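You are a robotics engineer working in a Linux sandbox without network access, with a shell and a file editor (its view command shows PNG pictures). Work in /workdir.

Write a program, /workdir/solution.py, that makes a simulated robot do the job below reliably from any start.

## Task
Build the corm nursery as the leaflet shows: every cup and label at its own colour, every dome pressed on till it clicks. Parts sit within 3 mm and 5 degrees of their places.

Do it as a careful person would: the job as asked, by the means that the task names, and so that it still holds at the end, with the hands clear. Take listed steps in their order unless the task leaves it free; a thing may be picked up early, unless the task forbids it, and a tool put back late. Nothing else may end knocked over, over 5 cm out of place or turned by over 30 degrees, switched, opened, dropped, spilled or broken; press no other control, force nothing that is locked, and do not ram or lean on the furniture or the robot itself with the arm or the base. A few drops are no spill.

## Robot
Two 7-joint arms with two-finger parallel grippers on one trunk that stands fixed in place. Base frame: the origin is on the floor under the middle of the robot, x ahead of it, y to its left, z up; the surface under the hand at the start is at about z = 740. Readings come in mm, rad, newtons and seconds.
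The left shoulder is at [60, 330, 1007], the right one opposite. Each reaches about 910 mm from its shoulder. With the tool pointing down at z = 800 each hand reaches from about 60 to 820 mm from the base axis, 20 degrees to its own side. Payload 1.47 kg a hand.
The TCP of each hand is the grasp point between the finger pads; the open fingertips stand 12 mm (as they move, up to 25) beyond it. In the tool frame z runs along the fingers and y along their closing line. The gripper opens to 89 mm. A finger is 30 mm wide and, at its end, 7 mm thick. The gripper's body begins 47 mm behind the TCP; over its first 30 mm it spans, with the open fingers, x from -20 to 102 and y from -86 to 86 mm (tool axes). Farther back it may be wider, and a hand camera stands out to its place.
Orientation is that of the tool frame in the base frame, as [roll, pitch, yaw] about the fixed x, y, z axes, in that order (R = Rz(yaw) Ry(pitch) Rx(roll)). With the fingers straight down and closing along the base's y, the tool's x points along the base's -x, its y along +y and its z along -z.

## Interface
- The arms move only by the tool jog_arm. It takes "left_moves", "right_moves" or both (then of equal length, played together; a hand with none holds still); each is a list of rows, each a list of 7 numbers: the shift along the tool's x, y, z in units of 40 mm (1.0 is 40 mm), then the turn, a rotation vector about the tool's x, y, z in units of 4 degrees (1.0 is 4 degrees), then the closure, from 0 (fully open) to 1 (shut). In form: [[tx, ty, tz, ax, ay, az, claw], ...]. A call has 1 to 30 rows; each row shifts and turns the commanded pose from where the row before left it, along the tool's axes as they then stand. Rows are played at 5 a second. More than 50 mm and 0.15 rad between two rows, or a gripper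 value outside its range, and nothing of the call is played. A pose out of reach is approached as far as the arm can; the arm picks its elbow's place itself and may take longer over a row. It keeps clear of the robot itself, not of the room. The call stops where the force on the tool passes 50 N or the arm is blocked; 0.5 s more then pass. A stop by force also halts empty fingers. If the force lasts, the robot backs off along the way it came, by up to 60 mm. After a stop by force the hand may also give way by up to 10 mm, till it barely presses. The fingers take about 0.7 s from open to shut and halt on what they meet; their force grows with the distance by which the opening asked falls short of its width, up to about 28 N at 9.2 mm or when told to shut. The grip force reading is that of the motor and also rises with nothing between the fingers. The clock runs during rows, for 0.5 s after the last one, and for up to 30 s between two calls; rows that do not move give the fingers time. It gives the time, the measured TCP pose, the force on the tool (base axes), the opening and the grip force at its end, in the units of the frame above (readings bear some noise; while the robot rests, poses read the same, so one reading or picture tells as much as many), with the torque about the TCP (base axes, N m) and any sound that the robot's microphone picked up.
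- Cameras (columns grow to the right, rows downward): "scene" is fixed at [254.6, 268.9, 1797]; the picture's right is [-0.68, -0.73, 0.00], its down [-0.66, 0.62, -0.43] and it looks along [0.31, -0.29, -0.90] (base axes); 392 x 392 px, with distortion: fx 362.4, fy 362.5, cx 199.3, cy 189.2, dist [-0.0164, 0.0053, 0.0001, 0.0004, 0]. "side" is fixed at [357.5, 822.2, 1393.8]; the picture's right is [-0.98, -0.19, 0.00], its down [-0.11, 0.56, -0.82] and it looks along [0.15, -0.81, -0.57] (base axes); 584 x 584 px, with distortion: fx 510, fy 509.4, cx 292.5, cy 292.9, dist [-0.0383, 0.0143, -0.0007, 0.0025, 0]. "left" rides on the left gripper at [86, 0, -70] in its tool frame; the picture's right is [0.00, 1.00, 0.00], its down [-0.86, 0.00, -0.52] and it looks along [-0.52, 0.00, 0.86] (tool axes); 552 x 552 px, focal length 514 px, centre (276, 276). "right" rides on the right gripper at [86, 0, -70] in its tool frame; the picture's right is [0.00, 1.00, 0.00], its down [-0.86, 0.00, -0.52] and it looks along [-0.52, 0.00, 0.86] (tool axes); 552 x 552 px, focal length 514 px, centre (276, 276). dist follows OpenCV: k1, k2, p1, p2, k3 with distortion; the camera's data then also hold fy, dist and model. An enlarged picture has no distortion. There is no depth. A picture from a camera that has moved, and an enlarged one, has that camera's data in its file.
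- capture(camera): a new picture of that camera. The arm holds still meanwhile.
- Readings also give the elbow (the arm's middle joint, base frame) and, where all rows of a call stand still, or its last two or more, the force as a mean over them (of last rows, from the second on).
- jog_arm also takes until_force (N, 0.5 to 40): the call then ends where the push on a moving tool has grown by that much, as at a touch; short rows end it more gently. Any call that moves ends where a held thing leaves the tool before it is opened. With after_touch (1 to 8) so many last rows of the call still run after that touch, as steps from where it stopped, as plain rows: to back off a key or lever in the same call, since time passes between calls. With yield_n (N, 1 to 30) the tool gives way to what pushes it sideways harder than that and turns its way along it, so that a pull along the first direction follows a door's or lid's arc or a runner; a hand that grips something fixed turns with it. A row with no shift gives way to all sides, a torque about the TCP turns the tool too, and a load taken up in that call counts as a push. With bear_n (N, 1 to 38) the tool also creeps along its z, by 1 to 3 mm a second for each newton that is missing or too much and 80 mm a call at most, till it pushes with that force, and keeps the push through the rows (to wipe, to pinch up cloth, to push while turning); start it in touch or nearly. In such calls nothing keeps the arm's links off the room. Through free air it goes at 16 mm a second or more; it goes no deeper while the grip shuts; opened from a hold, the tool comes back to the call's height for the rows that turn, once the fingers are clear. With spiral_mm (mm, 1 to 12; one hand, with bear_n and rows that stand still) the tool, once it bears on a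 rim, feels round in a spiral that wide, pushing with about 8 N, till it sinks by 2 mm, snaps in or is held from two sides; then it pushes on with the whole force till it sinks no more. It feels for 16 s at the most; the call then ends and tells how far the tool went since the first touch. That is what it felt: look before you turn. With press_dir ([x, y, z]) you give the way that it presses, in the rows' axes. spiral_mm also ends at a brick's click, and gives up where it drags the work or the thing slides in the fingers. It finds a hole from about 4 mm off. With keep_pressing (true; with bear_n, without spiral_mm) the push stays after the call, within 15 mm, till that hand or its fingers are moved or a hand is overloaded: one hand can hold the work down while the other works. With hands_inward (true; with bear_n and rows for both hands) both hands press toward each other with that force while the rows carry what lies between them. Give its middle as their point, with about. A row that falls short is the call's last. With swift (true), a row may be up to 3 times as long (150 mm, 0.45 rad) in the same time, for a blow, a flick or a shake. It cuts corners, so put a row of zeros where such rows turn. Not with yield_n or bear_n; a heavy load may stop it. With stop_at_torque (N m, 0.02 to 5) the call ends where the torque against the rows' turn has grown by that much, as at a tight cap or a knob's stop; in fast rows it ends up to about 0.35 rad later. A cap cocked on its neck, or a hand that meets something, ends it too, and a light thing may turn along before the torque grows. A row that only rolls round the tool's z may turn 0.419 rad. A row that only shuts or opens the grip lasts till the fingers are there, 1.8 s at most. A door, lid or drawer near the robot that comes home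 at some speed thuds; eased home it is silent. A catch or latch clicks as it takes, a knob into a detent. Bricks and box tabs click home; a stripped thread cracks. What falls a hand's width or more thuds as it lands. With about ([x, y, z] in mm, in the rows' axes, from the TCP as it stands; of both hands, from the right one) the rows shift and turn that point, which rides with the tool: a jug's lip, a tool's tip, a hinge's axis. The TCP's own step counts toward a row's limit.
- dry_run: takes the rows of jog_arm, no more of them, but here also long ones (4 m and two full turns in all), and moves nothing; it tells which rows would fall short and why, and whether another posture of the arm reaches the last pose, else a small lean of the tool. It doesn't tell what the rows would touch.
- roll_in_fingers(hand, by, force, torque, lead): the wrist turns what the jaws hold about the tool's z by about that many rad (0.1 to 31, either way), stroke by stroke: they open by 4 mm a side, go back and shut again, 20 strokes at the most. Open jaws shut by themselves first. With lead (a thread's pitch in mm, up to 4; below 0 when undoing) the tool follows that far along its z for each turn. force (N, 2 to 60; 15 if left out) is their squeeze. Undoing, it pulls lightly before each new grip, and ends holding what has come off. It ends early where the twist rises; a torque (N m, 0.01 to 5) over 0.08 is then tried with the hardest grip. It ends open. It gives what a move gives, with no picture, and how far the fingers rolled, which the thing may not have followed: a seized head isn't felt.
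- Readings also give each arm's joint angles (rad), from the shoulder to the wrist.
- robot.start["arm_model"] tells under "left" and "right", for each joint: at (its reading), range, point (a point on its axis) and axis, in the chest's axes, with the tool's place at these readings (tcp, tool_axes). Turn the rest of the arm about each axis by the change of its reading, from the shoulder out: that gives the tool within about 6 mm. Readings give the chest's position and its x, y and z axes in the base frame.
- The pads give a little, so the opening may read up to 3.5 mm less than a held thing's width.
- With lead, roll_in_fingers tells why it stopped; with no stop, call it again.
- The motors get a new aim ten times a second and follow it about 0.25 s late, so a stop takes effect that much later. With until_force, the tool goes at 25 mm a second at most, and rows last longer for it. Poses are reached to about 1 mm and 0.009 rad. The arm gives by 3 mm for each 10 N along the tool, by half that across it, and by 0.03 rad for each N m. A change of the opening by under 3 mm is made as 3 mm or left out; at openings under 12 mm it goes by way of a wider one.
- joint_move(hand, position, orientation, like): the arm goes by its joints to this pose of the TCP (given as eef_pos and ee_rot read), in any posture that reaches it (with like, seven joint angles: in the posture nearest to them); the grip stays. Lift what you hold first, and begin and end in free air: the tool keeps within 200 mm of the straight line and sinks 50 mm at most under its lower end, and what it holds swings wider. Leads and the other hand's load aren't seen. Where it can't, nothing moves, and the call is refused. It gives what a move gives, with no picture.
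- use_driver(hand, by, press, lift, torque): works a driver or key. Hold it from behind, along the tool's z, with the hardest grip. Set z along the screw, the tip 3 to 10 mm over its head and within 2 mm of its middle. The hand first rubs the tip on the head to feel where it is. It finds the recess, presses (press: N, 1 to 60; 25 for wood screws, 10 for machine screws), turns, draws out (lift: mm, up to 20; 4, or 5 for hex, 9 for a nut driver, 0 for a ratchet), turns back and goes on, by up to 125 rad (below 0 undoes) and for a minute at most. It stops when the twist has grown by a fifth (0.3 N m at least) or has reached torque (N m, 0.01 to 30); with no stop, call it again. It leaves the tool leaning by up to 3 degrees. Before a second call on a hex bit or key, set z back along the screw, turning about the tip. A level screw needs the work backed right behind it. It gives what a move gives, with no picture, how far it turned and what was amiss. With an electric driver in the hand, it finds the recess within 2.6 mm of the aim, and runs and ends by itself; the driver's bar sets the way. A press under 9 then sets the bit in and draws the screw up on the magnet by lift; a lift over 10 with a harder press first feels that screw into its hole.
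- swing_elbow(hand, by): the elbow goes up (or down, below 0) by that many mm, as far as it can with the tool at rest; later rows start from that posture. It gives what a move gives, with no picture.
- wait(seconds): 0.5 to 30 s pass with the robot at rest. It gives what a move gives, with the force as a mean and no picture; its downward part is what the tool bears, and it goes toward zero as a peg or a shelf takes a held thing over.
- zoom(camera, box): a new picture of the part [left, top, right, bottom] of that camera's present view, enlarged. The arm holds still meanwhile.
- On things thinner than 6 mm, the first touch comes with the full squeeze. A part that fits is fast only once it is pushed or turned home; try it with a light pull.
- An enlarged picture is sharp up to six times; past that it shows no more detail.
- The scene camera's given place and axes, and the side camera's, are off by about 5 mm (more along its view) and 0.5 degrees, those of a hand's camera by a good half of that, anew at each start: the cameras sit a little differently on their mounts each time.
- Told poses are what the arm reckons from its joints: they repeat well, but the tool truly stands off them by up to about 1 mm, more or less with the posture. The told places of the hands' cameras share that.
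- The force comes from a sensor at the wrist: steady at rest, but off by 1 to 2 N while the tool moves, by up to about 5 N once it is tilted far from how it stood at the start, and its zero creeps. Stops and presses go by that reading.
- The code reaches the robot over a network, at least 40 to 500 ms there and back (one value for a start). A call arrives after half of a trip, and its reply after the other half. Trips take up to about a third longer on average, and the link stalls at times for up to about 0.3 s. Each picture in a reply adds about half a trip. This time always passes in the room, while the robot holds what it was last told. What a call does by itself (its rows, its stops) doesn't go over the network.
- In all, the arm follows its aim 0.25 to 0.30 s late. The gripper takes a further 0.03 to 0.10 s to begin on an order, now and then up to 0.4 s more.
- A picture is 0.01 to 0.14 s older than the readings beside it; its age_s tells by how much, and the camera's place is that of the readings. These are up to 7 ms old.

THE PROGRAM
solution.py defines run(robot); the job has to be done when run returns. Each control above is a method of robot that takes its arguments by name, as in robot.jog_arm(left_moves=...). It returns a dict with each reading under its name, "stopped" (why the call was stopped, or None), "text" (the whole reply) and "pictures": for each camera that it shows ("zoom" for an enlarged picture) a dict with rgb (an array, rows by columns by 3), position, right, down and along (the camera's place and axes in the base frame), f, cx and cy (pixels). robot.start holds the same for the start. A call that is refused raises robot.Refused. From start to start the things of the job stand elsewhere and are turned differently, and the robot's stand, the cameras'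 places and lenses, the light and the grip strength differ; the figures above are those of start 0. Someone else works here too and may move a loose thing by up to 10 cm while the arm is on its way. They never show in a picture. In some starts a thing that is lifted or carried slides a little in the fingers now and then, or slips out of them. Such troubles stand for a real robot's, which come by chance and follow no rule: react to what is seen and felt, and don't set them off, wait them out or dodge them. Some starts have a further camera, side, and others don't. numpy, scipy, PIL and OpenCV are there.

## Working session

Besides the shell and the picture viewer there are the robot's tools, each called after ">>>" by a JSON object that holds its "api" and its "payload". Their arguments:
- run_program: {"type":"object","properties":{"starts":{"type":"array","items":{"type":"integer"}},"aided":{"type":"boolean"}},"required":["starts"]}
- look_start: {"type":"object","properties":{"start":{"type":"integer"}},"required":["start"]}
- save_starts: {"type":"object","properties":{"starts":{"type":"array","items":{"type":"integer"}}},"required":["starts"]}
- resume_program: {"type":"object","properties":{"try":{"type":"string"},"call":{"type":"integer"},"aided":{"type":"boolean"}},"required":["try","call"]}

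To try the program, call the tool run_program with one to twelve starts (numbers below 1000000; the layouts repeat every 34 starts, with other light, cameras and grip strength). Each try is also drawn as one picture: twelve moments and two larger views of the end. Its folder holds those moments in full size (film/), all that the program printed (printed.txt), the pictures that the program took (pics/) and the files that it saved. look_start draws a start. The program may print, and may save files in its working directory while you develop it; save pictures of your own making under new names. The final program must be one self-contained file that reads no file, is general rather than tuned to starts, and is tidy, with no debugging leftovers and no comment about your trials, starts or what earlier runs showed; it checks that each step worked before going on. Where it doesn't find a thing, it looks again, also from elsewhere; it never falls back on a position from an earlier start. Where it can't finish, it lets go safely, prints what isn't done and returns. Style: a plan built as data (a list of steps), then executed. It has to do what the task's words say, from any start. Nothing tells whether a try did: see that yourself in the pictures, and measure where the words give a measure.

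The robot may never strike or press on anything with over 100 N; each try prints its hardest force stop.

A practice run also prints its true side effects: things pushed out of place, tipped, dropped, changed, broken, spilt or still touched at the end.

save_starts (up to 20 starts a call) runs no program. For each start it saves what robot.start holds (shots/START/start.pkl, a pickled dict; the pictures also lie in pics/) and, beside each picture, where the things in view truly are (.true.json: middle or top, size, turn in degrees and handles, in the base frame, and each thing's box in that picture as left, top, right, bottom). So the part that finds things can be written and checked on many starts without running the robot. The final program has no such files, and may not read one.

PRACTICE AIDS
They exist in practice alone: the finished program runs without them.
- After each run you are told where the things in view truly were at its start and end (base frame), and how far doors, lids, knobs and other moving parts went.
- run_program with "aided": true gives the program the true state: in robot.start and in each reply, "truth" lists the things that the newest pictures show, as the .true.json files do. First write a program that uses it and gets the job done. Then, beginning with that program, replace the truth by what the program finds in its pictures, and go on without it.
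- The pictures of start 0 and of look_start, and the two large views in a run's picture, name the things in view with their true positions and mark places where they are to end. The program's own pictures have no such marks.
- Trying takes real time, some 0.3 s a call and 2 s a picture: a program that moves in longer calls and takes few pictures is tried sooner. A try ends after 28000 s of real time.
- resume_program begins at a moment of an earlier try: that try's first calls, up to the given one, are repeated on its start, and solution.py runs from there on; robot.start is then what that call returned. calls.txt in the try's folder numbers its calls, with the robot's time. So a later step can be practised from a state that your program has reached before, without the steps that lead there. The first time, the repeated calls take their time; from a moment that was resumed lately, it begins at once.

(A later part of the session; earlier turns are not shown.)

```bash
cd /workdir && cat src/e_find.py src/d_vision.py
```

```text
# ---------------------------------------------------------------- finding things on the table

MAP_CORNER, MAP_CELL, MAP_SHAPE = vec(170, -660), 2.0, (400, 660)
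WOOD_TINT = vec(-0.26, -0.27)
COLOURS = ("wood", "green", "purple", "white")


def ramp(value, none, full):
    return np.clip((value - none) / (full - none), 0, 1)


def wood_tint(views):
    """The table's colour in these pictures, as (green less red, blue less green)."""
    tints = np.vstack([np.diff(view.light[:360:4, ::4].reshape(-1, 3)) for view in views])
    tint = np.median(tints[tints.sum(1) < np.percentile(tints.sum(1), 60)], axis=0)
    return np.median(tints[np.linalg.norm(tints - tint, axis=1) < 0.12], axis=0)


def sort_colours(view, tint):
    """Tells for each pixel how much it is each of COLOURS (white stands for all greys), how green and how bright."""
    a, b = np.moveaxis(np.diff(cv2.GaussianBlur(view.light, (0, 0), 0.8)) - tint + WOOD_TINT, -1, 0)
    green = ramp(a, 0.10, 0.20) * ramp(b, 0.02, -0.04)
    purple = ramp(b, 0.17, 0.29) * ramp(a, -0.02, -0.10)
    wood = ramp(a + b, -0.22, -0.34) * ramp(a, 0.0, -0.08)
    view.shades = np.dstack([wood, green, purple, np.clip(1 - wood - green - purple, 0, 1)]).astype(np.float32)
    view.greenness, view.bright = a, view.grey - np.average(view.grey, weights=wood + 1e-3)


def map_cells(points):
    """The rows and the columns of the map's cells under the points."""
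    return tuple(np.clip(np.round((points[..., :2] - MAP_CORNER) / MAP_CELL).astype(int), 0, np.array(MAP_SHAPE) - 1).T)


def flatten(view, image, height):
    """The image laid onto the table's map at this height, and how far it shows each cell."""
    to_camera = view.axes.T @ np.array([(0, MAP_CELL, 0), (MAP_CELL, 0, 0), vec(*MAP_CORNER, height) - view.eye]).T
    lens = np.array([[view.f, 0, view.centre[0] - 0.5], [0, view.f, view.centre[1] - 0.5], [0, 0, 1]])
    return [cv2.warpPerspective(layer.astype(np.float32), lens @ to_camera, MAP_SHAPE[::-1],
                                flags=cv2.INTER_LINEAR | cv2.WARP_INVERSE_MAP) for layer in (image, view.free)]


def stencil(reach, yaw=0.0):
    """The x and y of the map's cells round a thing turned by yaw, in the thing's frame."""
    steps = np.arange(-int(reach / MAP_CELL), int(reach / MAP_CELL) + 1) * MAP_CELL
    x, y = np.meshgrid(steps, steps, indexing="ij")
    c, s = np.cos(np.radians(yaw)), np.sin(np.radians(yaw))
    return c * x + s * y, c * y - s * x


def mean_under(image, mask):
    return cv2.filter2D(image, -1, (mask / mask.sum()).astype(np.float32), borderType=cv2.BORDER_CONSTANT)


def ring_mean(image, inner, outer):
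    radius = np.hypot(*stencil(outer))
    return mean_under(image, (radius >= inner) & (radius <= outer))


def summits(score, least, spacing):
    """The x and y of the score's peaks, best first."""
    size = 2 * int(spacing / MAP_CELL) + 1
    score = cv2.GaussianBlur(score, (0, 0), 0.7)
    cells = np.argwhere((score >= cv2.dilate(score, np.ones((size, size)))) & (score > least))
    return [MAP_CORNER + MAP_CELL * cell for cell in sorted(cells, key=lambda c: -score[tuple(c)])[:14]]


def best_pose(kind, score_at, yaws):
    """The thing at the place and yaw where score_at(yaw) peaks."""
    best = None
    for yaw in yaws:
        score = score_at(yaw)
        cell = np.unravel_index(np.argmax(score), MAP_SHAPE)
        if best is None or score[cell] > best.match:
            place = vec(*(MAP_CORNER + MAP_CELL * vec(*cell)), TABLE)
            best = Thing(place, turn(UP, yaw), kind, match=float(score[cell]))
    return best


def find_green_plate(kind, wood, green):
    _, _, half_x, half_y, _, _ = ROOM[kind][0]

    def score_at(yaw):
        x, y = stencil(np.hypot(half_x, half_y) + 16, yaw)
        outside = np.maximum(np.abs(x) - half_x, np.abs(y) - half_y)
        return mean_under(green, outside < 0) + mean_under(wood - green, (outside > 4) & (outside < 14)) - 1
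    return best_pose(kind, score_at, np.arange(0, 180, 4))


def find_deck(wood, purple, grey):
    def score_at(yaw):
        x, y = stencil(150, yaw)
        near = {colour: np.min([np.hypot(x - a, y - b) for a, b in row], 0) for colour, row in RINGS.items()}
        plate = (np.abs(x) < 130) & (np.abs(y) < 64) & (near["white"] > 23) & (near["purple"] > 30)
        return (mean_under(purple, np.abs(near["purple"] - 25) < 3) + mean_under(grey, plate)
                - mean_under(grey, near["white"] < 16)) / 2
    return best_pose("deck", score_at, np.arange(0, 360, 4))


def round_candidates(view):
    """Places in one picture where a cup, a dome or a leg may stand."""
    flat, seen = flatten(view, view.shades, TABLE + 46)
    wood, _, purple, grey = np.moveaxis(flat * seen[..., None], -1, 0).copy()
    filled = ring_mean(seen - wood, 6, 17)
    for colour, rim in (("purple", purple), ("white", grey)):
        score = ring_mean(rim, 20, 24) + filled - 1 - 0.5 * ring_mean(rim, 29, 33)
        yield from (Thing(vec(*at, TABLE), kind="cup", colour=colour) for at in summits(score, 0.5, 20))
    flat, seen = flatten(view, view.shades[..., 1].copy(), TABLE + 51)
    score = ring_mean(flat * seen, 0, 7) - 2 * ring_mean(flat * seen, 14, 20)
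    yield from (Thing(vec(*at, TABLE), kind="dome") for at in summits(score, 0.4, 15))
    flat, seen = flatten(view, np.dstack([view.grey, view.shades[..., 0]]), TABLE + 17)
    light, wood = np.moveaxis(flat, -1, 0).copy()
    around = ring_mean(light * seen, 16, 22) / (ring_mean(seen, 16, 22) + 1e-3)
    score = (around - ring_mean(light, 0, 6)) * ring_mean(1 - wood, 0, 6) * (ring_mean(seen, 0, 8) > 0.99)
    score *= ring_mean(wood * seen + 1 - seen, 16, 26) > 0.35
    yield from (Thing(vec(*at, TABLE), kind="leg") for at in summits(score, 0.12, 12))



def mosaic(views, height):
    """The colours of the whole table as they lie at this height, one map for each of COLOURS."""
    total, count = np.zeros(MAP_SHAPE + (4,), np.float32), np.zeros(MAP_SHAPE, np.float32)
    for view in views:
        flat, seen = flatten(view, view.shades, height)
        total += flat * seen[..., None]
        count += seen
    return np.moveaxis(total / np.maximum(count, 1)[..., None], -1, 0).copy()


def corners(thing, margin=0.0):
    """For each block of the room that the thing takes, points round its foot and its top."""
    out = circle(np.zeros(3), 1.0, 1.0)[0]
    return [thing.point(np.vstack([vec(x, y, z) + np.sign(out + 1e-9) * (half_x, half_y, 0) + (rounding + margin) * out
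                                   for z in (0, top)]))
            for x, y, half_x, half_y, rounding, top in ROOM[thing.kind]]


def band(thing, inner, outer, height):
    """Points in a flat ring round the thing's axis."""
    return thing.point(np.vstack([circle(UP * height, radius, 2.0)[0] for radius in np.linspace(inner, outer, 4)]))


def likeness(view, thing):
    """How far the thing's colours and grain in the picture are those of its kind, from 0 to 1."""
    grain = np.abs(view.grey - cv2.GaussianBlur(view.grey, (0, 0), 2.5 * view.pixels_per_mm(thing.place)))
    if thing.kind == "cup":
        rim = view.mean_at(view.shades, band(thing, 21, 24, 43))[COLOURS.index(thing.colour)]
        return ramp(rim, 0.3, 0.7) * ramp(view.mean_at(grain, band(thing, 6, 16, 45)), 0.055, 0.095)
    if thing.kind == "dome":
        knob = band(thing, 1, 5.5, 55)
        return ramp(view.mean_at(view.shades, knob)[1], 0.4, 0.8) * ramp(view.mean_at(grain, knob), 0.09, 0.045)
    if thing.kind == "leg":
        body = np.vstack([band(thing, 1, 6, height) for height in (8, 18, 28)])
        darkness = view.mean_at(view.grey, band(thing, 13, 22, 0), [thing]) - view.mean_at(view.grey, body)
        return ramp(darkness, 0.1, 0.35) * ramp(view.mean_at(view.shades, body)[3], 0.5, 0.85)
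    if thing.kind == "label":
        edge = thing.point(line(vec(-21, 0, 77), vec(21, 0, 77), 2.0)[0])
        return ramp(view.mean_at(view.shades, edge)[COLOURS.index(thing.colour)], 0.2, 0.6)
    return 1.0


def stands_free(view, thing):
    """How far a round thing has bare table round it, from 0 to 1."""
    radius = ROOM[thing.kind][0][4]
    return ramp(view.mean_at(view.shades, band(thing, radius + 5, radius + 14, 0), [thing])[0], 0.35, 0.85)


def confirm(views, thing, reach, swing=0.0, tests=(likeness,), others=()):
    """The thing as it best fits the views; its match is the mean over those that show it well."""
    seen = np.array([view.shows(np.vstack(corners(thing))).mean() for view in views])
    views = [view for view, share in zip(views, seen) if share > 0.85 * seen.max()]
    if not views:
        return replace(thing, match=0.0)
    fits = [locate([view], thing, reach, swing, others) for view in views]
    best = max(fits, key=lambda fit: fit.match)
    marks = [fit.match * np.prod([test(view, fit) for test in tests]) if fit.match > 0.3 and apart(fit, best) < 5 else 0
             for view, fit in zip(views, fits)]
    return replace(best, match=float(np.mean(marks) + max(marks)) / 2)


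def apart(thing, other):
    return np.linalg.norm((thing.place - other.place)[:2])


def covers(thing, other, margin):
    """Whether the other stands within the margin round the thing's foot."""
    _, _, half_x, half_y, rounding, _ = ROOM[thing.kind][0]
    return np.linalg.norm(np.maximum(np.abs(thing.local(other.place)[:2]) - (half_x, half_y), 0)) < rounding + margin


def find_round_parts(views, wanted, taken):
    """Up to as many of each (kind, colour) as are wanted, standing on the table beside the taken things."""
    tried = []
    for guess in (guess for view in views for guess in round_candidates(view)):
        known = any(old.sort == guess.sort and apart(old, guess) < 6 for old in tried)
        if wanted[guess.sort] and not known and not any(covers(thing, guess, 3) for thing in taken):
            tried.append(guess)
    found = []
    fits = [confirm(views, guess, 5, tests=(likeness, stands_free)) for guess in tried]
    for fit in sorted(fits, key=lambda fit: -fit.match - 0.3 * (fit.kind == "cup" and fit.match > 0.5)):
        alike = sum(old.sort == fit.sort for old in found)
        crowded = any(covers(old, fit, ROOM[fit.kind][0][4] - 5) for old in found)
        if fit.match > (0.3 if fit.kind == "dome" else 0.42) and alike < wanted[fit.sort] and not crowded:
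            found.append(fit)
    return found


def find_labels(views, stand, colours_wanted):
    found = []
    for colour in colours_wanted:
        slots = [stand.carry(Thing(vec(*slot), kind="label", colour=colour)) for slot in STAND_SLOTS]
        found.append(max((confirm(views, slot, 4, 3) for slot in slots), key=lambda fit: fit.match))
    return [label for label in found if label.match > 0.25]


def strange_pixels(view, things):
    """Where the picture shows neither the table nor one of the things."""
    known = view.cover(points for thing in things for points in corners(thing, 5.0))
    return cv2.morphologyEx((view.shades[..., 0] < 0.5) * (1 - known), cv2.MORPH_CLOSE, np.ones((13, 13), np.uint8))


def find_backdrop(view, things):
    """Where the picture shows something that is too big to be a part."""
    _, labels, boxes, _ = cv2.connectedComponentsWithStats(strange_pixels(view, things).astype(np.uint8))
    big = np.r_[False, boxes[1:, 2:4].max(1) > 110]
    return cv2.dilate(big[labels].astype(np.float32), np.ones((9, 9)))


def find_clutter(views, things):
    """The map's cells where something else than the known things hides the table."""
    strange, bare = np.zeros(MAP_SHAPE, bool), np.zeros(MAP_SHAPE, bool)
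    for view in views:
        flat, seen = flatten(view, np.dstack([view.shades[..., 0], strange_pixels(view, things)]), TABLE)
        bare |= (seen > 0.99) & (flat[..., 0] - flat[..., 1] > 0.5)
        strange |= (seen > 0.99) & (flat[..., 1] > 0.5)
    return cv2.morphologyEx((strange & ~bare).astype(np.uint8), cv2.MORPH_OPEN, np.ones((4, 4), np.uint8))


# ---------------------------------------------------------------- finding a part that has fallen

# The patch of colour by which a part is told: its height over the part's foot, its radius, and how low it can lie.
PATCH = {"leg": (17, 7, 7), "cup": (26, 20, 22), "dome": (24, 20, 20), "label": (60, 16, 2), "deck": (4, 40, 4)}


def look_alikes(things, kind, colour):
    """Clouds of points round whatever else shows the colour of this part's patch."""
    for thing in things:
        if thing.kind == "deck" and colour:
            for x, y in RINGS[colour]:
                rims = [circle(vec(x, y, DECK_PLATE), radius, radius / 3)[0] for radius in (20, 30)]
                yield from thing.point(np.stack([*rims, *np.roll(rims, 1, axis=1)], 1))
            yield corners(thing, 3.0)[2 + list(SOCKETS).index(colour)]
        elif thing.kind not in ("base", "deck") and (colour != "purple" or thing.colour == colour):
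            yield from corners(thing, 3.0) * ((kind, thing.kind) != ("dome", "cup"))


def patch_evidence(view, things, kind, colour):
    """For each pixel, how much it has the colour of the part's patch, and whether it can tell at all."""
    def cover(*kinds):
        return view.cover(points for thing in things if thing.kind in kinds for points in corners(thing, 3.0))

    told = 1 - view.cover(look_alikes(things, kind, colour))
    if kind == "dome":
        nursery, plate = cover("deck", "cup"), cover("deck") > cover("cup", "dome")
        tinge = ramp(view.greenness - np.median(view.greenness[plate]), 0.025, 0.06) if plate.any() else 0.0
        shown = np.where(nursery, tinge, 1 - view.shades[..., 0])
        told *= 1 - cover("base") * view.shades[..., 1]
    elif colour == "purple":
        shown = view.shades[..., 2]
    elif colour == "white":
        shown = view.shades[..., 3] * ramp(view.bright - 0.45 * cover("deck"), -0.15, 0.15)
    else:
        shown = view.shades[..., 3] * ramp(view.bright, -0.1, -0.35)
    return np.dstack([shown * told, told])


def find_patches(views, evidence, kind, floor, ceiling):
    """Marks and places in space, between the floor's and the ceiling's heights, where the views agree on the part's colour."""
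    _, radius, lowest = PATCH[kind]
    best, heights = np.zeros(MAP_SHAPE, np.float32), np.zeros(MAP_SHAPE)
    for height in TABLE + np.arange(lowest, 160, 3):
        flats = [flatten(view, layer, height) for view, layer in zip(views, evidence)]
        total = sum(flat * seen[..., None] for flat, seen in flats)
        shown, told = np.moveaxis(cv2.GaussianBlur(total, (0, 0), 0.6 * radius / MAP_CELL), -1, 0)
        score = (shown / (told + 0.6) - 3e-4 * (height - floor)) * (floor + lowest <= height) * (height < ceiling)
        heights[score > best], best = height, np.maximum(best, score)
    return [(float(best[map_cells(at)]), vec(*at, heights[map_cells(at)])) for at in summits(best, 0.12, 24)]


def attitudes(kind):
    """Ways in which a part may lie, some 15 degrees apart."""
    if kind == "label":
        return [turn(UP, yaw) @ turn((1, 0, 0), roll) for yaw in range(0, 360, 15) for roll in (0, 30, 60, 75, 90, 110)]
    return [turn(UP, yaw) @ turn((0, 1, 0), lean) for lean in range(0, 121 if kind == "leg" else 181, 15)
            for yaw in np.linspace(0, 360, max(1, round(24 * np.sin(np.radians(lean)))), endpoint=False)]


def refit(views, thing, others, reach):
    """Fits the thing in all its freedoms, from a pose that is good to about the reach."""
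    round_part = thing.kind not in ("label", "deck")
    swing = reach * (0.7 if thing.kind == "deck" else 2.0)
    for freedoms in (sweep, settle, settle):
        thing = freedoms(views, thing, (reach, reach, reach, swing, swing, swing * (not round_part)), others,
                         thing.axes, thing.point((0, 0, PATCH[thing.kind][0])))
    if round_part and thing.lean > 0.1:
        thing = replace(thing, axes=turn(UP, heading(thing.axes[:, 2])) @ turn((0, 1, 0), thing.lean))
    return thing


def exposure(views, thing, others):
    """The share of the thing's edges that the others leave in view."""
    shown, whole = (sum(len(view.outline(thing, hiding)[0]) for view in views) for hiding in (others, ()))
    return shown / max(whole, 1)


def find_pose(views, rough, others):
    """How a part lies, from pictures of it from several sides and the rough place of its patch."""
    if rough.kind == "deck":
        ways = [rough.axes @ turn(UP, yaw) @ turn((0, 1, 0), pitch) @ turn((1, 0, 0), roll)
                for yaw in (-5, 0, 5) for pitch in range(-21, 22, 7) for roll in range(-36, 37, 9)]
    else:
        ways = attitudes(rough.kind)
    guesses = [replace(rough, place=rough.place - axes[:, 2] * PATCH[rough.kind][0], axes=axes) for axes in ways]
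    reach, frame = min(PATCH[rough.kind][1] + 3, 20), np.diag([1.0, 1.0, 3.0])
    tried = [sweep(views, guess.moved(UP * max(TABLE - guess.lowest, 0)), (reach, reach, reach / 4, 0, 0, 0), others, frame,
                   step=4.0) for guess in guesses]
    fits = [refit(views, guess, others, 4) for guess in sorted(tried, key=lambda guess: -guess.match)[:10]]
    fits = [fit for fit in fits if fit.lowest > TABLE - 4 and exposure(views, fit, others) > 0.45]
    best = max(fits, key=lambda fit: fit.match, default=replace(rough, match=0.0))
    return replace(best, axes=turn(UP, best.yaw) if best.lean < 3 else best.axes, stray=True)

# ---------------------------------------------------------------- pictures and model fitting

FEWEST_POINTS = 14


def sample(image, pixels, border=cv2.BORDER_REPLICATE):
    """Reads an image at a table of (column, row) places."""
    grid = (pixels - 0.5).astype(np.float32)
    return cv2.remap(image, grid[..., 0], grid[..., 1], cv2.INTER_LINEAR, borderMode=border)


def mount_pose(error):
    """The camera in the tool's frame, given its mount's three shifts and three turns."""
    return CAMERA.carry(Pose(error[:3], Rotation.from_rotvec(np.radians(error[3:])).as_matrix()))


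class View:
    """A hand camera's picture, with the pose that the hand had."""

    def __init__(self, picture, hand, mount_error):
        self.hand, self.f, self.centre = hand, picture["f"], vec(picture["cx"], picture["cy"])
        self.size = vec(*picture["rgb"].shape[1::-1])
        self.light = np.log(picture["rgb"].astype(np.float32) + 16.0)
        self.grey = self.light.mean(2)
        self.slopes, self.shades, self.greenness, self.bright = {}, None, None, None
        self.set_mount(mount_error)
        self.free = 1 - self.cover(hand.point(finger.skin()) for finger in hand.shape)

    def set_mount(self, error):
        camera = self.hand.carry(mount_pose(error))
        self.eye, self.axes = camera.place, camera.axes

    def project(self, points):
        seen = (points - self.eye) @ self.axes
        return self.centre + self.f * seen[..., :2] / np.maximum(seen[..., 2:], 1.0)

    def cover(self, clouds):
        """A mask of the pixels within the hull of any of the clouds of points."""
        mask = np.zeros(self.grey.shape, np.float32)
        for points in clouds:
            pixels = np.clip(self.project(points), -3000, 3000).astype(np.int32)
            cv2.fillConvexPoly(mask, cv2.convexHull(pixels), 1.0)
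        return mask

    def pixels_per_mm(self, point):
        return self.f / max((point - self.eye) @ self.axes[:, 2], 30.0)

    def shows(self, points, others=(), border=3.0):
        """Which of the points are in the picture and hidden by neither the fingers nor the others."""
        pixels = self.project(points)
        seen = ((pixels > border) & (pixels < self.size - border)).all(1)
        for thing in (self.hand, *others):
            local, eye = thing.local(points), thing.local(self.eye)
            for solid in thing.shape:
                seen[seen] = ~solid.hides(local[seen], eye)
        return seen

    def mean_at(self, image, points, others=()):
        """The image's mean over those of the points that are in view."""
        seen = self.shows(points, others)
        return sample(image, self.project(points[seen])[None])[0].mean(0) if seen.any() else 0 * image[0, 0]

    def edge_strength(self, pixels, normals, blur):
        """How strong an edge runs across the normals, in units of the picture's usual slope."""
        if blur not in self.slopes:
            soft = cv2.GaussianBlur(self.light, (0, 0), blur)
            du, dv = cv2.Scharr(soft, cv2.CV_32F, 1, 0) / 32, cv2.Scharr(soft, cv2.CV_32F, 0, 1) / 32
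            tensor = np.dstack([(du * du).sum(2), (du * dv).sum(2), (dv * dv).sum(2)])
            self.slopes[blur] = tensor / max(np.median(tensor[..., 0] + tensor[..., 2]), 2e-5 / blur ** 2)
        uu, uv, vv = np.moveaxis(sample(self.slopes[blur], pixels, cv2.BORDER_CONSTANT), -1, 0)
        u, v = normals[..., 0], normals[..., 1]
        across = u * u * uu + 2 * u * v * uv + v * v * vv
        return np.sqrt(np.maximum(across - 3 * (uu + vv - across), 0))

    def nearest_edges(self, points, normals, reach):
        """For each point, the place and the strength of the best edge within reach along its normal."""
        offsets = np.arange(-reach - 0.25, reach + 0.3, 0.25)
        pixels = self.project(points)
        strength = self.edge_strength(pixels[:, None] + offsets[:, None] * normals[:, None], normals[:, None], 1.2)
        peaks = strength[:, 1:-1] * (strength[:, 1:-1] >= strength[:, :-2]) * (strength[:, 1:-1] > strength[:, 2:])
        best = np.argmax(peaks / (peaks + 4.0) * np.exp(-(offsets[1:-1] / reach) ** 2), 1)
        return pixels + offsets[1 + best, None] * normals, peaks[np.arange(len(best)), best]

    def outline(self, thing, others=(), gap=4.0, most=2000):
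        """Points on the thing's visible edges, in its own frame, and the edges' normals in the picture."""
        eye = thing.local(self.eye)
        edges = [e for solid in thing.shape for e in solid.edges(eye, gap / self.pixels_per_mm(thing.place))]
        local, tangents = (np.vstack(part) for part in zip(*edges))
        seen = np.flatnonzero(self.shows(thing.point(local), (thing, *others)))
        seen = seen[np.linspace(0, len(seen) - 1, min(len(seen), most)).astype(int)]
        local, tangents = local[seen], tangents[seen]
        along = self.project(thing.point(local + 0.1 * tangents)) - self.project(thing.point(local))
        return local, unit(along + 1e-9)[:, ::-1] * (1, -1)


def shifted(thing, change, frame, pivot):
    """The thing moved by three shifts and three turns (about pivot), given in frame."""
    swing = Rotation.from_rotvec(frame @ np.radians(change[3:])).as_matrix()
    return replace(thing, place=pivot + swing @ (thing.place - pivot) + frame @ change[:3], axes=swing @ thing.axes)


def sweep(views, thing, spans, others=(), frame=np.eye(3), pivot=None, step=1.5):
    """Tries the thing on a grid of poses, as wide as the six spans, and gives the best of them."""
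    pivot = thing.place if pivot is None else pivot
    outlines = [(view, *view.outline(thing, others, gap=max(6.0, 1.5 * step), most=260 // len(views))) for view in views]
    count = sum(len(local) for _, local, _ in outlines)
    if count < FEWEST_POINTS:
        return replace(thing, match=0.0)
    lever = np.mean(np.linalg.norm(thing.point(np.vstack([local for _, local, _ in outlines])) - pivot, axis=1))
    travel = np.array(spans, float) * views[0].pixels_per_mm(pivot) * np.repeat([1.0, np.radians(lever)], 3)
    while np.prod(2 * np.ceil(travel / step) + 1) > 9000:
        step *= 1.15
    axes = [np.linspace(-span, span, int(2 * np.ceil(t / step) + 1)) for span, t in zip(spans, travel)]
    changes = np.stack(np.meshgrid(*axes, indexing="ij"), -1).reshape(-1, 6)
    swings = Rotation.from_rotvec(np.radians(changes[:, 3:]) @ frame.T).as_matrix().transpose(0, 2, 1)
    score = np.zeros(len(changes))
    for view, local, normals in (outline for outline in outlines if len(outline[1])):
        points = pivot + (thing.point(local) - pivot) @ swings + (changes[:, :3] @ frame.T)[:, None]
        strength = view.edge_strength(view.project(points), normals, max(1.0, round(step * 1.2) / 2))
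        score += (strength / (strength + 4.0)).sum(1) / count
    return replace(shifted(thing, changes[np.argmax(score)], frame, pivot), match=float(score.max()))


def settle(views, thing, play, others=(), frame=np.eye(3), pivot=None):
    """Draws the thing's edges onto those in the pictures, within the play of its six freedoms.

    The result's match is the share of its visible edges that the pictures bear out.
    """
    pivot = thing.place if pivot is None else pivot
    stiffness = 4.0 / np.maximum(np.array(play, float), 1e-4) ** 2
    change, now = np.zeros(6), thing
    for reach in (6.0, 4.0, 3.0, 2.0, 2.0):
        outlines = [(view, *view.outline(now, others)) for view in views]
        if sum(len(local) for _, local, _ in outlines) < FEWEST_POINTS:
            return replace(thing, match=0.0)
        edges = [(view, local, normals, *view.nearest_edges(now.point(local), normals, reach))
                 for view, local, normals in outlines if len(local)]
        for _ in range(4):
            normal, pull, borne = np.diag(stiffness), -stiffness * change, []
            for view, local, normals, aims, found in edges:
                points = now.point(local)
                pixels = view.project(points)
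                miss = ((aims - pixels) * normals).sum(1)
                slope = np.stack([((view.project(points + 0.01 * a) - pixels) * normals).sum(1) / 0.01 for a in frame.T], 1)
                jacobian = np.c_[slope, np.radians(np.cross((points - pivot) @ frame - change[:3], slope))]
                weight = found ** 2 / (found ** 2 + 9.0) / (1 + (3 * miss / reach) ** 2) ** 2
                normal, pull = normal + jacobian.T @ (jacobian * weight[:, None]), pull + jacobian.T @ (weight * miss)
                borne.extend((found > 2.0) & (np.abs(miss) < 1.5))
            change = change + np.linalg.solve(normal, pull)
            now = shifted(thing, change, frame, pivot)
    return replace(now, match=float(np.mean(borne)))


def locate(views, thing, reach, swing=0.0, others=()):
    """Finds a thing that has at most been pushed by reach and turned by swing from where it is thought to be."""
    rough = sweep(views, thing, (reach, reach, 0, 0, 0, swing), others)
    return settle(views, rough, (3, 3, 0, 0, 0, min(swing, 3)), others)


def measure_mount(views, deck):
    """The error of a camera's mount, from the deck as it shows in pictures from several sides."""
    seen = []
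    for view in views:
        fit = sweep([view], deck, (9, 9, 0, 0, 0, 3))
        for _ in range(2):
            fit = settle([view], fit, (8, 8, 8, 1.5, 1.5, 2))
        if fit.match > 0.5:
            seen.append((view.hand, Pose(view.eye, view.axes).relate(fit)))
    if len(seen) < 3:
        raise Trouble("the deck doesn't show well enough to measure the camera's mount")

    def misses(values):
        truly = Pose(vec(*values[6:8], deck.place[2]), turn(UP, values[8]))
        terms = [values[:3] / (2, 2, 4), values[3:6] / 0.4]
        for hand, fit in seen:
            miss = truly.relate(hand.carry(mount_pose(values[:6])).carry(fit))
            terms += [miss.place / 0.5, np.degrees(Rotation.from_matrix(miss.axes).as_rotvec()) / (0.15, 0.1, 0.08)]
        return np.concatenate(terms)

    return least_squares(misses, np.r_[np.zeros(6), deck.place[:2], deck.yaw], loss="soft_l1", f_scale=2.0).x[:6]
```

```bash
cd /workdir && cat dev/debug.py dev/after.sh dev/show.py dev/replay.py dev/drops.py dev/build.sh; ls runs | tail -15; cat runs/043_start85/printed.txt runs/043_start88/printed.txt runs/043_start93/printed.txt
```

```text
# ================================================================ development aids
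import pickle, time, traceback
np.set_printoptions(precision=2, suppress=True, linewidth=200)
LOG, FITS = [], []
_file = open('dbg.txt', 'w')
def dbg(*a):
    print(*a, file=_file, flush=True)
def P(p): return f'({p.place[0]:.1f} {p.place[1]:.1f} {p.place[2]:.1f} yaw {p.yaw:.1f} lean {p.lean if isinstance(p,Thing) else 180-p.lean:.1f})'
def Q(arm): return '['+' '.join(f'{q:.1f}' for q in arm.reply[arm.side+'_joint angles'])+']'
def look(self):
    r = self.robot.capture(camera=self.side); picture = r['pictures'][self.side]; self.listen(r)
    if 'heard' in r['text']: dbg('   capture', [l for l in r['text'].splitlines() if l.startswith('heard')])
    v = View(picture, Fingers(self.tool.place, self.tool.axes, opening=self.opening), self.mount_error); v.n = len(LOG)
    h = self.held
    LOG.append(dict(side=self.side, picture={**picture, 'rgb': cv2.imencode('.png', picture['rgb'])[1]}, tool=(self.tool.place, self.tool.axes), opening=self.opening, err=self.mount_error,
                    truth=r.get('truth'), held=h and (h.place, h.axes, h.kind, h.colour), stage=STAGE[-1]))
    if STAGE[-1] != 'scan' or v.n % 4 == 0 or self.wound_up: dbg(f'  look {v.n} {self.side} {P(self.tool)} q{Q(self)}')
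    return v
Arm.look = look
STAGE = ['']
_jog = Arm.jog
def jog(self, poses, **o):
    s = _jog(self, poses, **o); r = self.reply
    extra = [l for l in r['text'].split('\n') if l and not l.startswith(('left_', 'right_', 'chest', 't:', 'left joints allow', 'right joints allow', 'truth', 'stops so far'))]
    extra = ['touch' if 'changed by as much' in e else e[:220] for e in extra]
    if o or extra or len(poses) == 3 and poses[0] is poses[2] or np.linalg.norm(self.tool.place-self.aim.place) > 4:
        dbg(f"    t{r['t']:.0f} {len(poses)}r {' '.join(f'{k[:4]}{v}' for k,v in o.items() if k!='press_dir')} {P(self.tool)} off {(self.tool.place-poses[-1].place).round(1)} F {r[self.side+'_force']} op {self.opening} {extra or ''}{Q(self) if extra and extra!=['touch'] else ''}")
    return s
Arm.jog = jog
_settle = settle
QUIET = [False]
def note(views, thing, f, others, frame=np.eye(3)):
    sw = np.degrees(Rotation.from_matrix(f.axes @ thing.axes.T).as_rotvec()) @ frame
    dbg(f'    fit v{views[0].n}{"+" if len(views)>1 else ""} {thing.kind} {P(f)} d {((f.place-thing.place)@frame).round(1)} r {sw.round(1)} m {f.match:.2f}')
    for view in views: FITS.append((view.n, f.kind, f.place, f.axes, [(o.kind, o.place, o.axes) for o in others], thing.place, thing.axes))
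def settle(views, thing, play, others=(), frame=np.eye(3), pivot=None):
    f = _settle(views, thing, play, others, frame, pivot)
    if not QUIET[0]: note(views, thing, f, others, frame)
    return f
_find_pose = find_pose
def find_pose(views, rough, others):
    was = QUIET[0]; QUIET[0] = True; t0 = time.process_time()
    f = _find_pose(views, rough, others); QUIET[0] = was
    dbg(f'   pose from {rough.place.round()} {time.process_time()-t0:.0f}s'); note(views, rough, f, others)
    return f
STATES = []
def _wrap(name, quiet=False, after=None, say=True):
    old = getattr(Builder, name)
    def new(self, *a, **k):
        was = QUIET[0]; QUIET[0] = quiet; STAGE.append(name)
        if say: dbg(f'{name} {[x.name if isinstance(x, Step) else x for x in a if isinstance(x, (Step, str))] or ""}')
        if name in ('search', 'choose_way'):
            T = lambda t: (t.place, t.axes, t.kind, t.colour, t.match, t.stray)
            STATES.append((name, len(LOG), [x for x in a if not isinstance(x, Step)], [self.plan.index(s) for s in self.done], T(self.base), T(self.stand), [T(t) for t in self.loose], [v.n for v in self.views]))
        try: r = old(self, *a, **k)
        except Trouble as e:
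            if not getattr(e, 'told', 0): dbg(f'!! {name}: {e}'); e.told = 1
            raise
        finally: QUIET[0] = was; STAGE.pop()
        if after: after(self, r)
        return r
    setattr(Builder, name, new)
_wrap('scan', True)
_wrap('measure_mounts', True, lambda b, r: dbg([a.mount_error for a in b.arms]))
_wrap('take_stock', True, lambda b, r: dbg('; '.join(f'{t.kind}{(t.colour or "")[:1]} {t.place[0]:.0f},{t.place[1]:.0f} {t.match:.2f}' for t in (b.base, b.stand, *b.loose))))
_wrap('choose_way', False, lambda b, w: dbg(f'  {w.arm.side} cost {w.cost:.1f} {P(w.part)} pick {P(w.part.carry(w.pick))} {"direct" if w.put else f"DETOUR rel {180-w.pick.lean:.0f} low {w.hold.low} gap {w.hold.gap} aside {w.hold.aside}"}' if w else '  NO WAY'))
_wrap('hints', False, lambda b, r: dbg('   hints', [(*h.place.round().astype(int).tolist(), round(h.match, 2)) for h in r[:3]]), False)
_wrap('holds', False, lambda b, r: r or dbg('    DOES NOT HOLD'), False)
_wrap('steady', False, lambda b, r: dbg('   steadies', [(a.side, P(a.tool), Q(a)) for a in b.arms if a.post]))
def watch(b, r):
    r = b.arms[0].robot.capture(camera='scene') if 'truth' in b.arms[0].robot.start and b.clicked else {}
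    c = sorted([t for t in r.get('truth', []) if 'corm' in t['name']], key=lambda t: (t['name'], round(t['centre'][1] / 35)))
    if c: dbg('   CUPS', ' | '.join(f"{t['centre'][2]-789:.0f} {t['tilt']:.0f} {t['yaw']:.0f}" for t in c))
_wrap('press_home', False, watch)
_wrap('fit', False, watch, False)
_wrap('sign_off', False, watch)
_lean = Arm.lean
def lean(self, push):
    _lean(self, push); dbg(f"    t{self.reply['t']:.0f} lean {push} {P(self.tool)} push {self.push.round(1)}")
Arm.lean = lean
for _n in ('pick', 'put', 'set_down', 'inspect', 'search', 'empty_hands', 'drag'): _wrap(_n)
_posture = Arm.take_posture
def take_posture(self, pose):
    q, w = Q(self), self.wound_up; ok = _posture(self, pose)
    if w or not ok or self.wound_up or self.reply['stopped']: dbg(f'posture {self.side} {q} -> {Q(self)} {ok} {self.reply["stopped"]}')
    return ok
Arm.take_posture = take_posture
_run = run
def run(robot):
    try: _run(robot)
    except Exception:
        dbg(traceback.format_exc()); print(traceback.format_exc()[-250:])
    import resource; dbg('peak MB', resource.getrusage(0).ru_maxrss / 1e3, 'cpu', time.process_time())
    pickle.dump((LOG, FITS), open('log.pkl', 'wb')); pickle.dump(STATES, open('states.pkl', 'wb'))
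#!/bin/sh
# run pattern nth lines
f=$(ls -d /workdir/runs/$1*|tail -1)/dbg.txt; n=$(grep -n "$2" $f | sed -n "$3p" | cut -d: -f1)
tail -n +$n $f | grep -v "^    t[0-9]* 3r.*1[01][0-9][0-9]\.[0-9] yaw\|^  look.*\(1[01][0-9]\|9[89]\)[0-9]\.[0-9] yaw\|^empty_hands\|^scan\|^take_stock" | grep -v "${5:-fit v[0-9]*+ \(cup\|deck\)}" | sed 's/ off \[[^]]*\]//; s/ q\[.*//' | cut -c1-170 | head -$4
exec(open('/workdir/dev/offline.py').read())
def loadrun(run):
    d=glob.glob(f'/workdir/runs/{run}*')[-1]; LOG,FITS=pickle.load(open(d+"/log.pkl","rb"))[:2]
    for e in LOG: e['picture']['rgb']=cv2.imdecode(e['picture']['rgb'],1)
    return LOG,FITS
def overlay(LOG,FITS,n,s=1,plain=False):
    v=logview(LOG[n]); im=cv2.resize(v.picture['rgb'][...,::-1],None,fx=s,fy=s,interpolation=cv2.INTER_CUBIC).copy()
    if im.mean()<90: im=np.clip(255*(im/255.)**0.75,0,255).astype(np.uint8)
    for k,kind,p,a,oth,p0,a0 in FITS:
        if k==n and not plain:
            try: draw(im,v,Thing(p,a,kind),[Thing(op,oa,ok) for ok,op,oa in oth],s=s)
            except Exception as e: print(e)
    cv2.putText(im,f'{n} {LOG[n]["stage"]}',(4,22),0,0.8,(0,255,255),2)
    return im
if __name__=='__main__' and len(sys.argv)>2:
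    LOG,FITS=loadrun(sys.argv[1]); ns=[int(x) for x in sys.argv[2].split(',')]
    cols=int(sys.argv[3]) if len(sys.argv)>3 else 3
    size=int(sys.argv[4]) if len(sys.argv)>4 else 552
    sheet([cv2.resize(overlay(LOG,FITS,n,plain=size<500),(size,size),interpolation=cv2.INTER_AREA) for n in ns],'/workdir/tmp/a.png',cols)
exec(open('/workdir/dev/show.py').read().split("if __name__")[0])
class R: start=pickle.load(open('/workdir/shots/0/start.pkl','rb'))
def restore(run,name,k=0):
    LOG,FITS=loadrun(run); d=glob.glob(f'/workdir/runs/{run}*')[-1]
    st=[s for s in pickle.load(open(d+'/states.pkl','rb')) if s[0]==name]
    if k is None: return [(s[1],s[2]) for s in st]
    _,n,args,done,base,stand,loose,vn=st[k][:8]
    b=Builder(R,build_plan()); b.done=[b.plan[i] for i in done]
    T=lambda t:Thing(*t)
    b.base,b.stand,b.loose=T(base),T(stand),[T(t) for t in loose]
    b.tints={a:wood_tint([logview(LOG[i]) for i in vn if LOG[i]['side']==a.side]) for a in b.arms}
    def V(i):
        v=logview(LOG[i]); sort_colours(v,b.tints[b.arms[LOG[i]['side']=='right']]); v.n=i; return v
    b.views=[V(i) for i in vn]; b.V=V; b.n=n; b.args=args; b.LOG=LOG
    b.backdrops=[find_backdrop(V(i),b.things()) for i in range(8)]
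    b.clutter=Relief.of_clutter(find_clutter(b.views,b.things()))
    return b
def P(p): return f'({p.place[0]:.1f} {p.place[1]:.1f} {p.place[2]:.1f} yaw {p.yaw:.1f} lean {p.lean if isinstance(p,Thing) else 180-p.lean:.1f})'


# ---- test harness: lets parts fall part of the way to their seats
DROP_CHANCE = {"leg": 0.1, "deck": 0.5, "cup": 0.15, "dome": 0.25, "label": 0.6}
_put, _dropped = Builder.put, set()
def put(self, arm, pose, measure_seat):
    if not hasattr(self, 'rng'): self.rng = np.random.default_rng(int(abs(self.base.place.sum()) * 1e4))
    key = len(self.done)
    if key not in _dropped and 'set_down' not in STAGE:
        _dropped.add(key)
        if self.rng.random() < DROP_CHANCE[arm.held.kind]:
            share, move = self.rng.uniform(0.0, 1.0), arm.move
            def cut(*goals):
                poses = [arm.aim]
                for goal in goals:
                    poses += poses[-1:] * 2 + arm.path(poses[-1], goal)
                first = 3 + len(arm.path(arm.aim, goals[0]))
                n = min(int(first - 1 + share * (len(poses) - first + 1)), 29)
                rows = []
                for i, (before, p) in enumerate(zip(poses[:n + 1], poses[1:n + 2])):
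                    st = before.relate(p)
                    rows.append([*(st.place / 40.0).tolist(), *(np.degrees(Rotation.from_matrix(st.axes).as_rotvec()) / 4.0).tolist(),
                                 arm.claw if i < n - 1 else float(1 - (arm.hold.width + 14) / 89)])
                arm.read(arm.robot.jog_arm(**{arm.side + "_moves": rows[:30]})); arm.aim = arm.tool
                dbg(f'DROP {arm.held.kind} at {P(arm.load)}')
                arm.set_opening(0); arm.move = move; arm.held = None
                raise Trouble('test drop')
            arm.move = cut
    return _put(self, arm, pose, measure_seat)
Builder.put = put
#!/bin/sh
cd /workdir; cat src/[a-z]_*.py "$@" > solution.py; python3 -c "import ast;ast.parse(open('solution.py').read())"
042_start76
042_start81
042_start82
043_start83
043_start84
043_start85
043_start86
043_start87
043_start88
043_start89
043_start90
043_start91
043_start92
043_start93
043_start94
dome on purple cup 2: the dome isn't where it was
white label in its socket: the left arm was stopped: stopped in row 14 (left hand): the held thing left the tool; the commanded pose is now the measured one
white label in its socket: no hand gets both to a label and to its seat
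white label in its socket: no hand gets both to a label and to its seat
white label in its socket: no hand gets both to a label and to its seat
white label in its socket: the label had to be laid down another way round
white label in its socket: the label had to be laid down another way round
white label in its socket: the label had to be laid down another way round
white label in its socket: the label had to be laid down another way round
Not done: white label in its socket; purple label in its socket; look over the finished nursery
white cup 2 in its ring: the cup isn't where it was
dome on white cup 2: the dome isn't where it was
purple label in its socket: the left arm was stopped: stopped in row 12 (left hand): the held thing left the tool; the commanded pose is now the measured one
purple label in its socket: a label wasn't found
purple label in its socket: a label wasn't found
purple label in its socket: a label wasn't found
purple label in its socket: a label wasn't found
purple label in its socket: a label wasn't found
purple label in its socket: a label wasn't found
purple label in its socket: a label wasn't found
Not done: purple label in its socket; look over the finished nursery
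look over the finished nursery: not in place: white cup 2 in its ring, purple cup 1 in its ring, dome on white cup 2, dome on purple cup 1
white cup 2 in its ring: no hand gets both to a cup and to its seat
white cup 2 in its ring: no hand gets both to a cup and to its seat
white cup 2 in its ring: no hand gets both to a cup and to its seat
white cup 2 in its ring: no hand gets both to a cup and to its seat
white cup 2 in its ring: no hand gets both to a cup and to its seat
white cup 2 in its ring: no hand gets both to a cup and to its seat
white cup 2 in its ring: no hand gets both to a cup and to its seat
white cup 2 in its ring: no hand gets both to a cup and to its seat
Not done: white cup 2 in its ring; purple cup 1 in its ring; dome on white cup 2; dome on purple cup 1; look over the finished nursery
```

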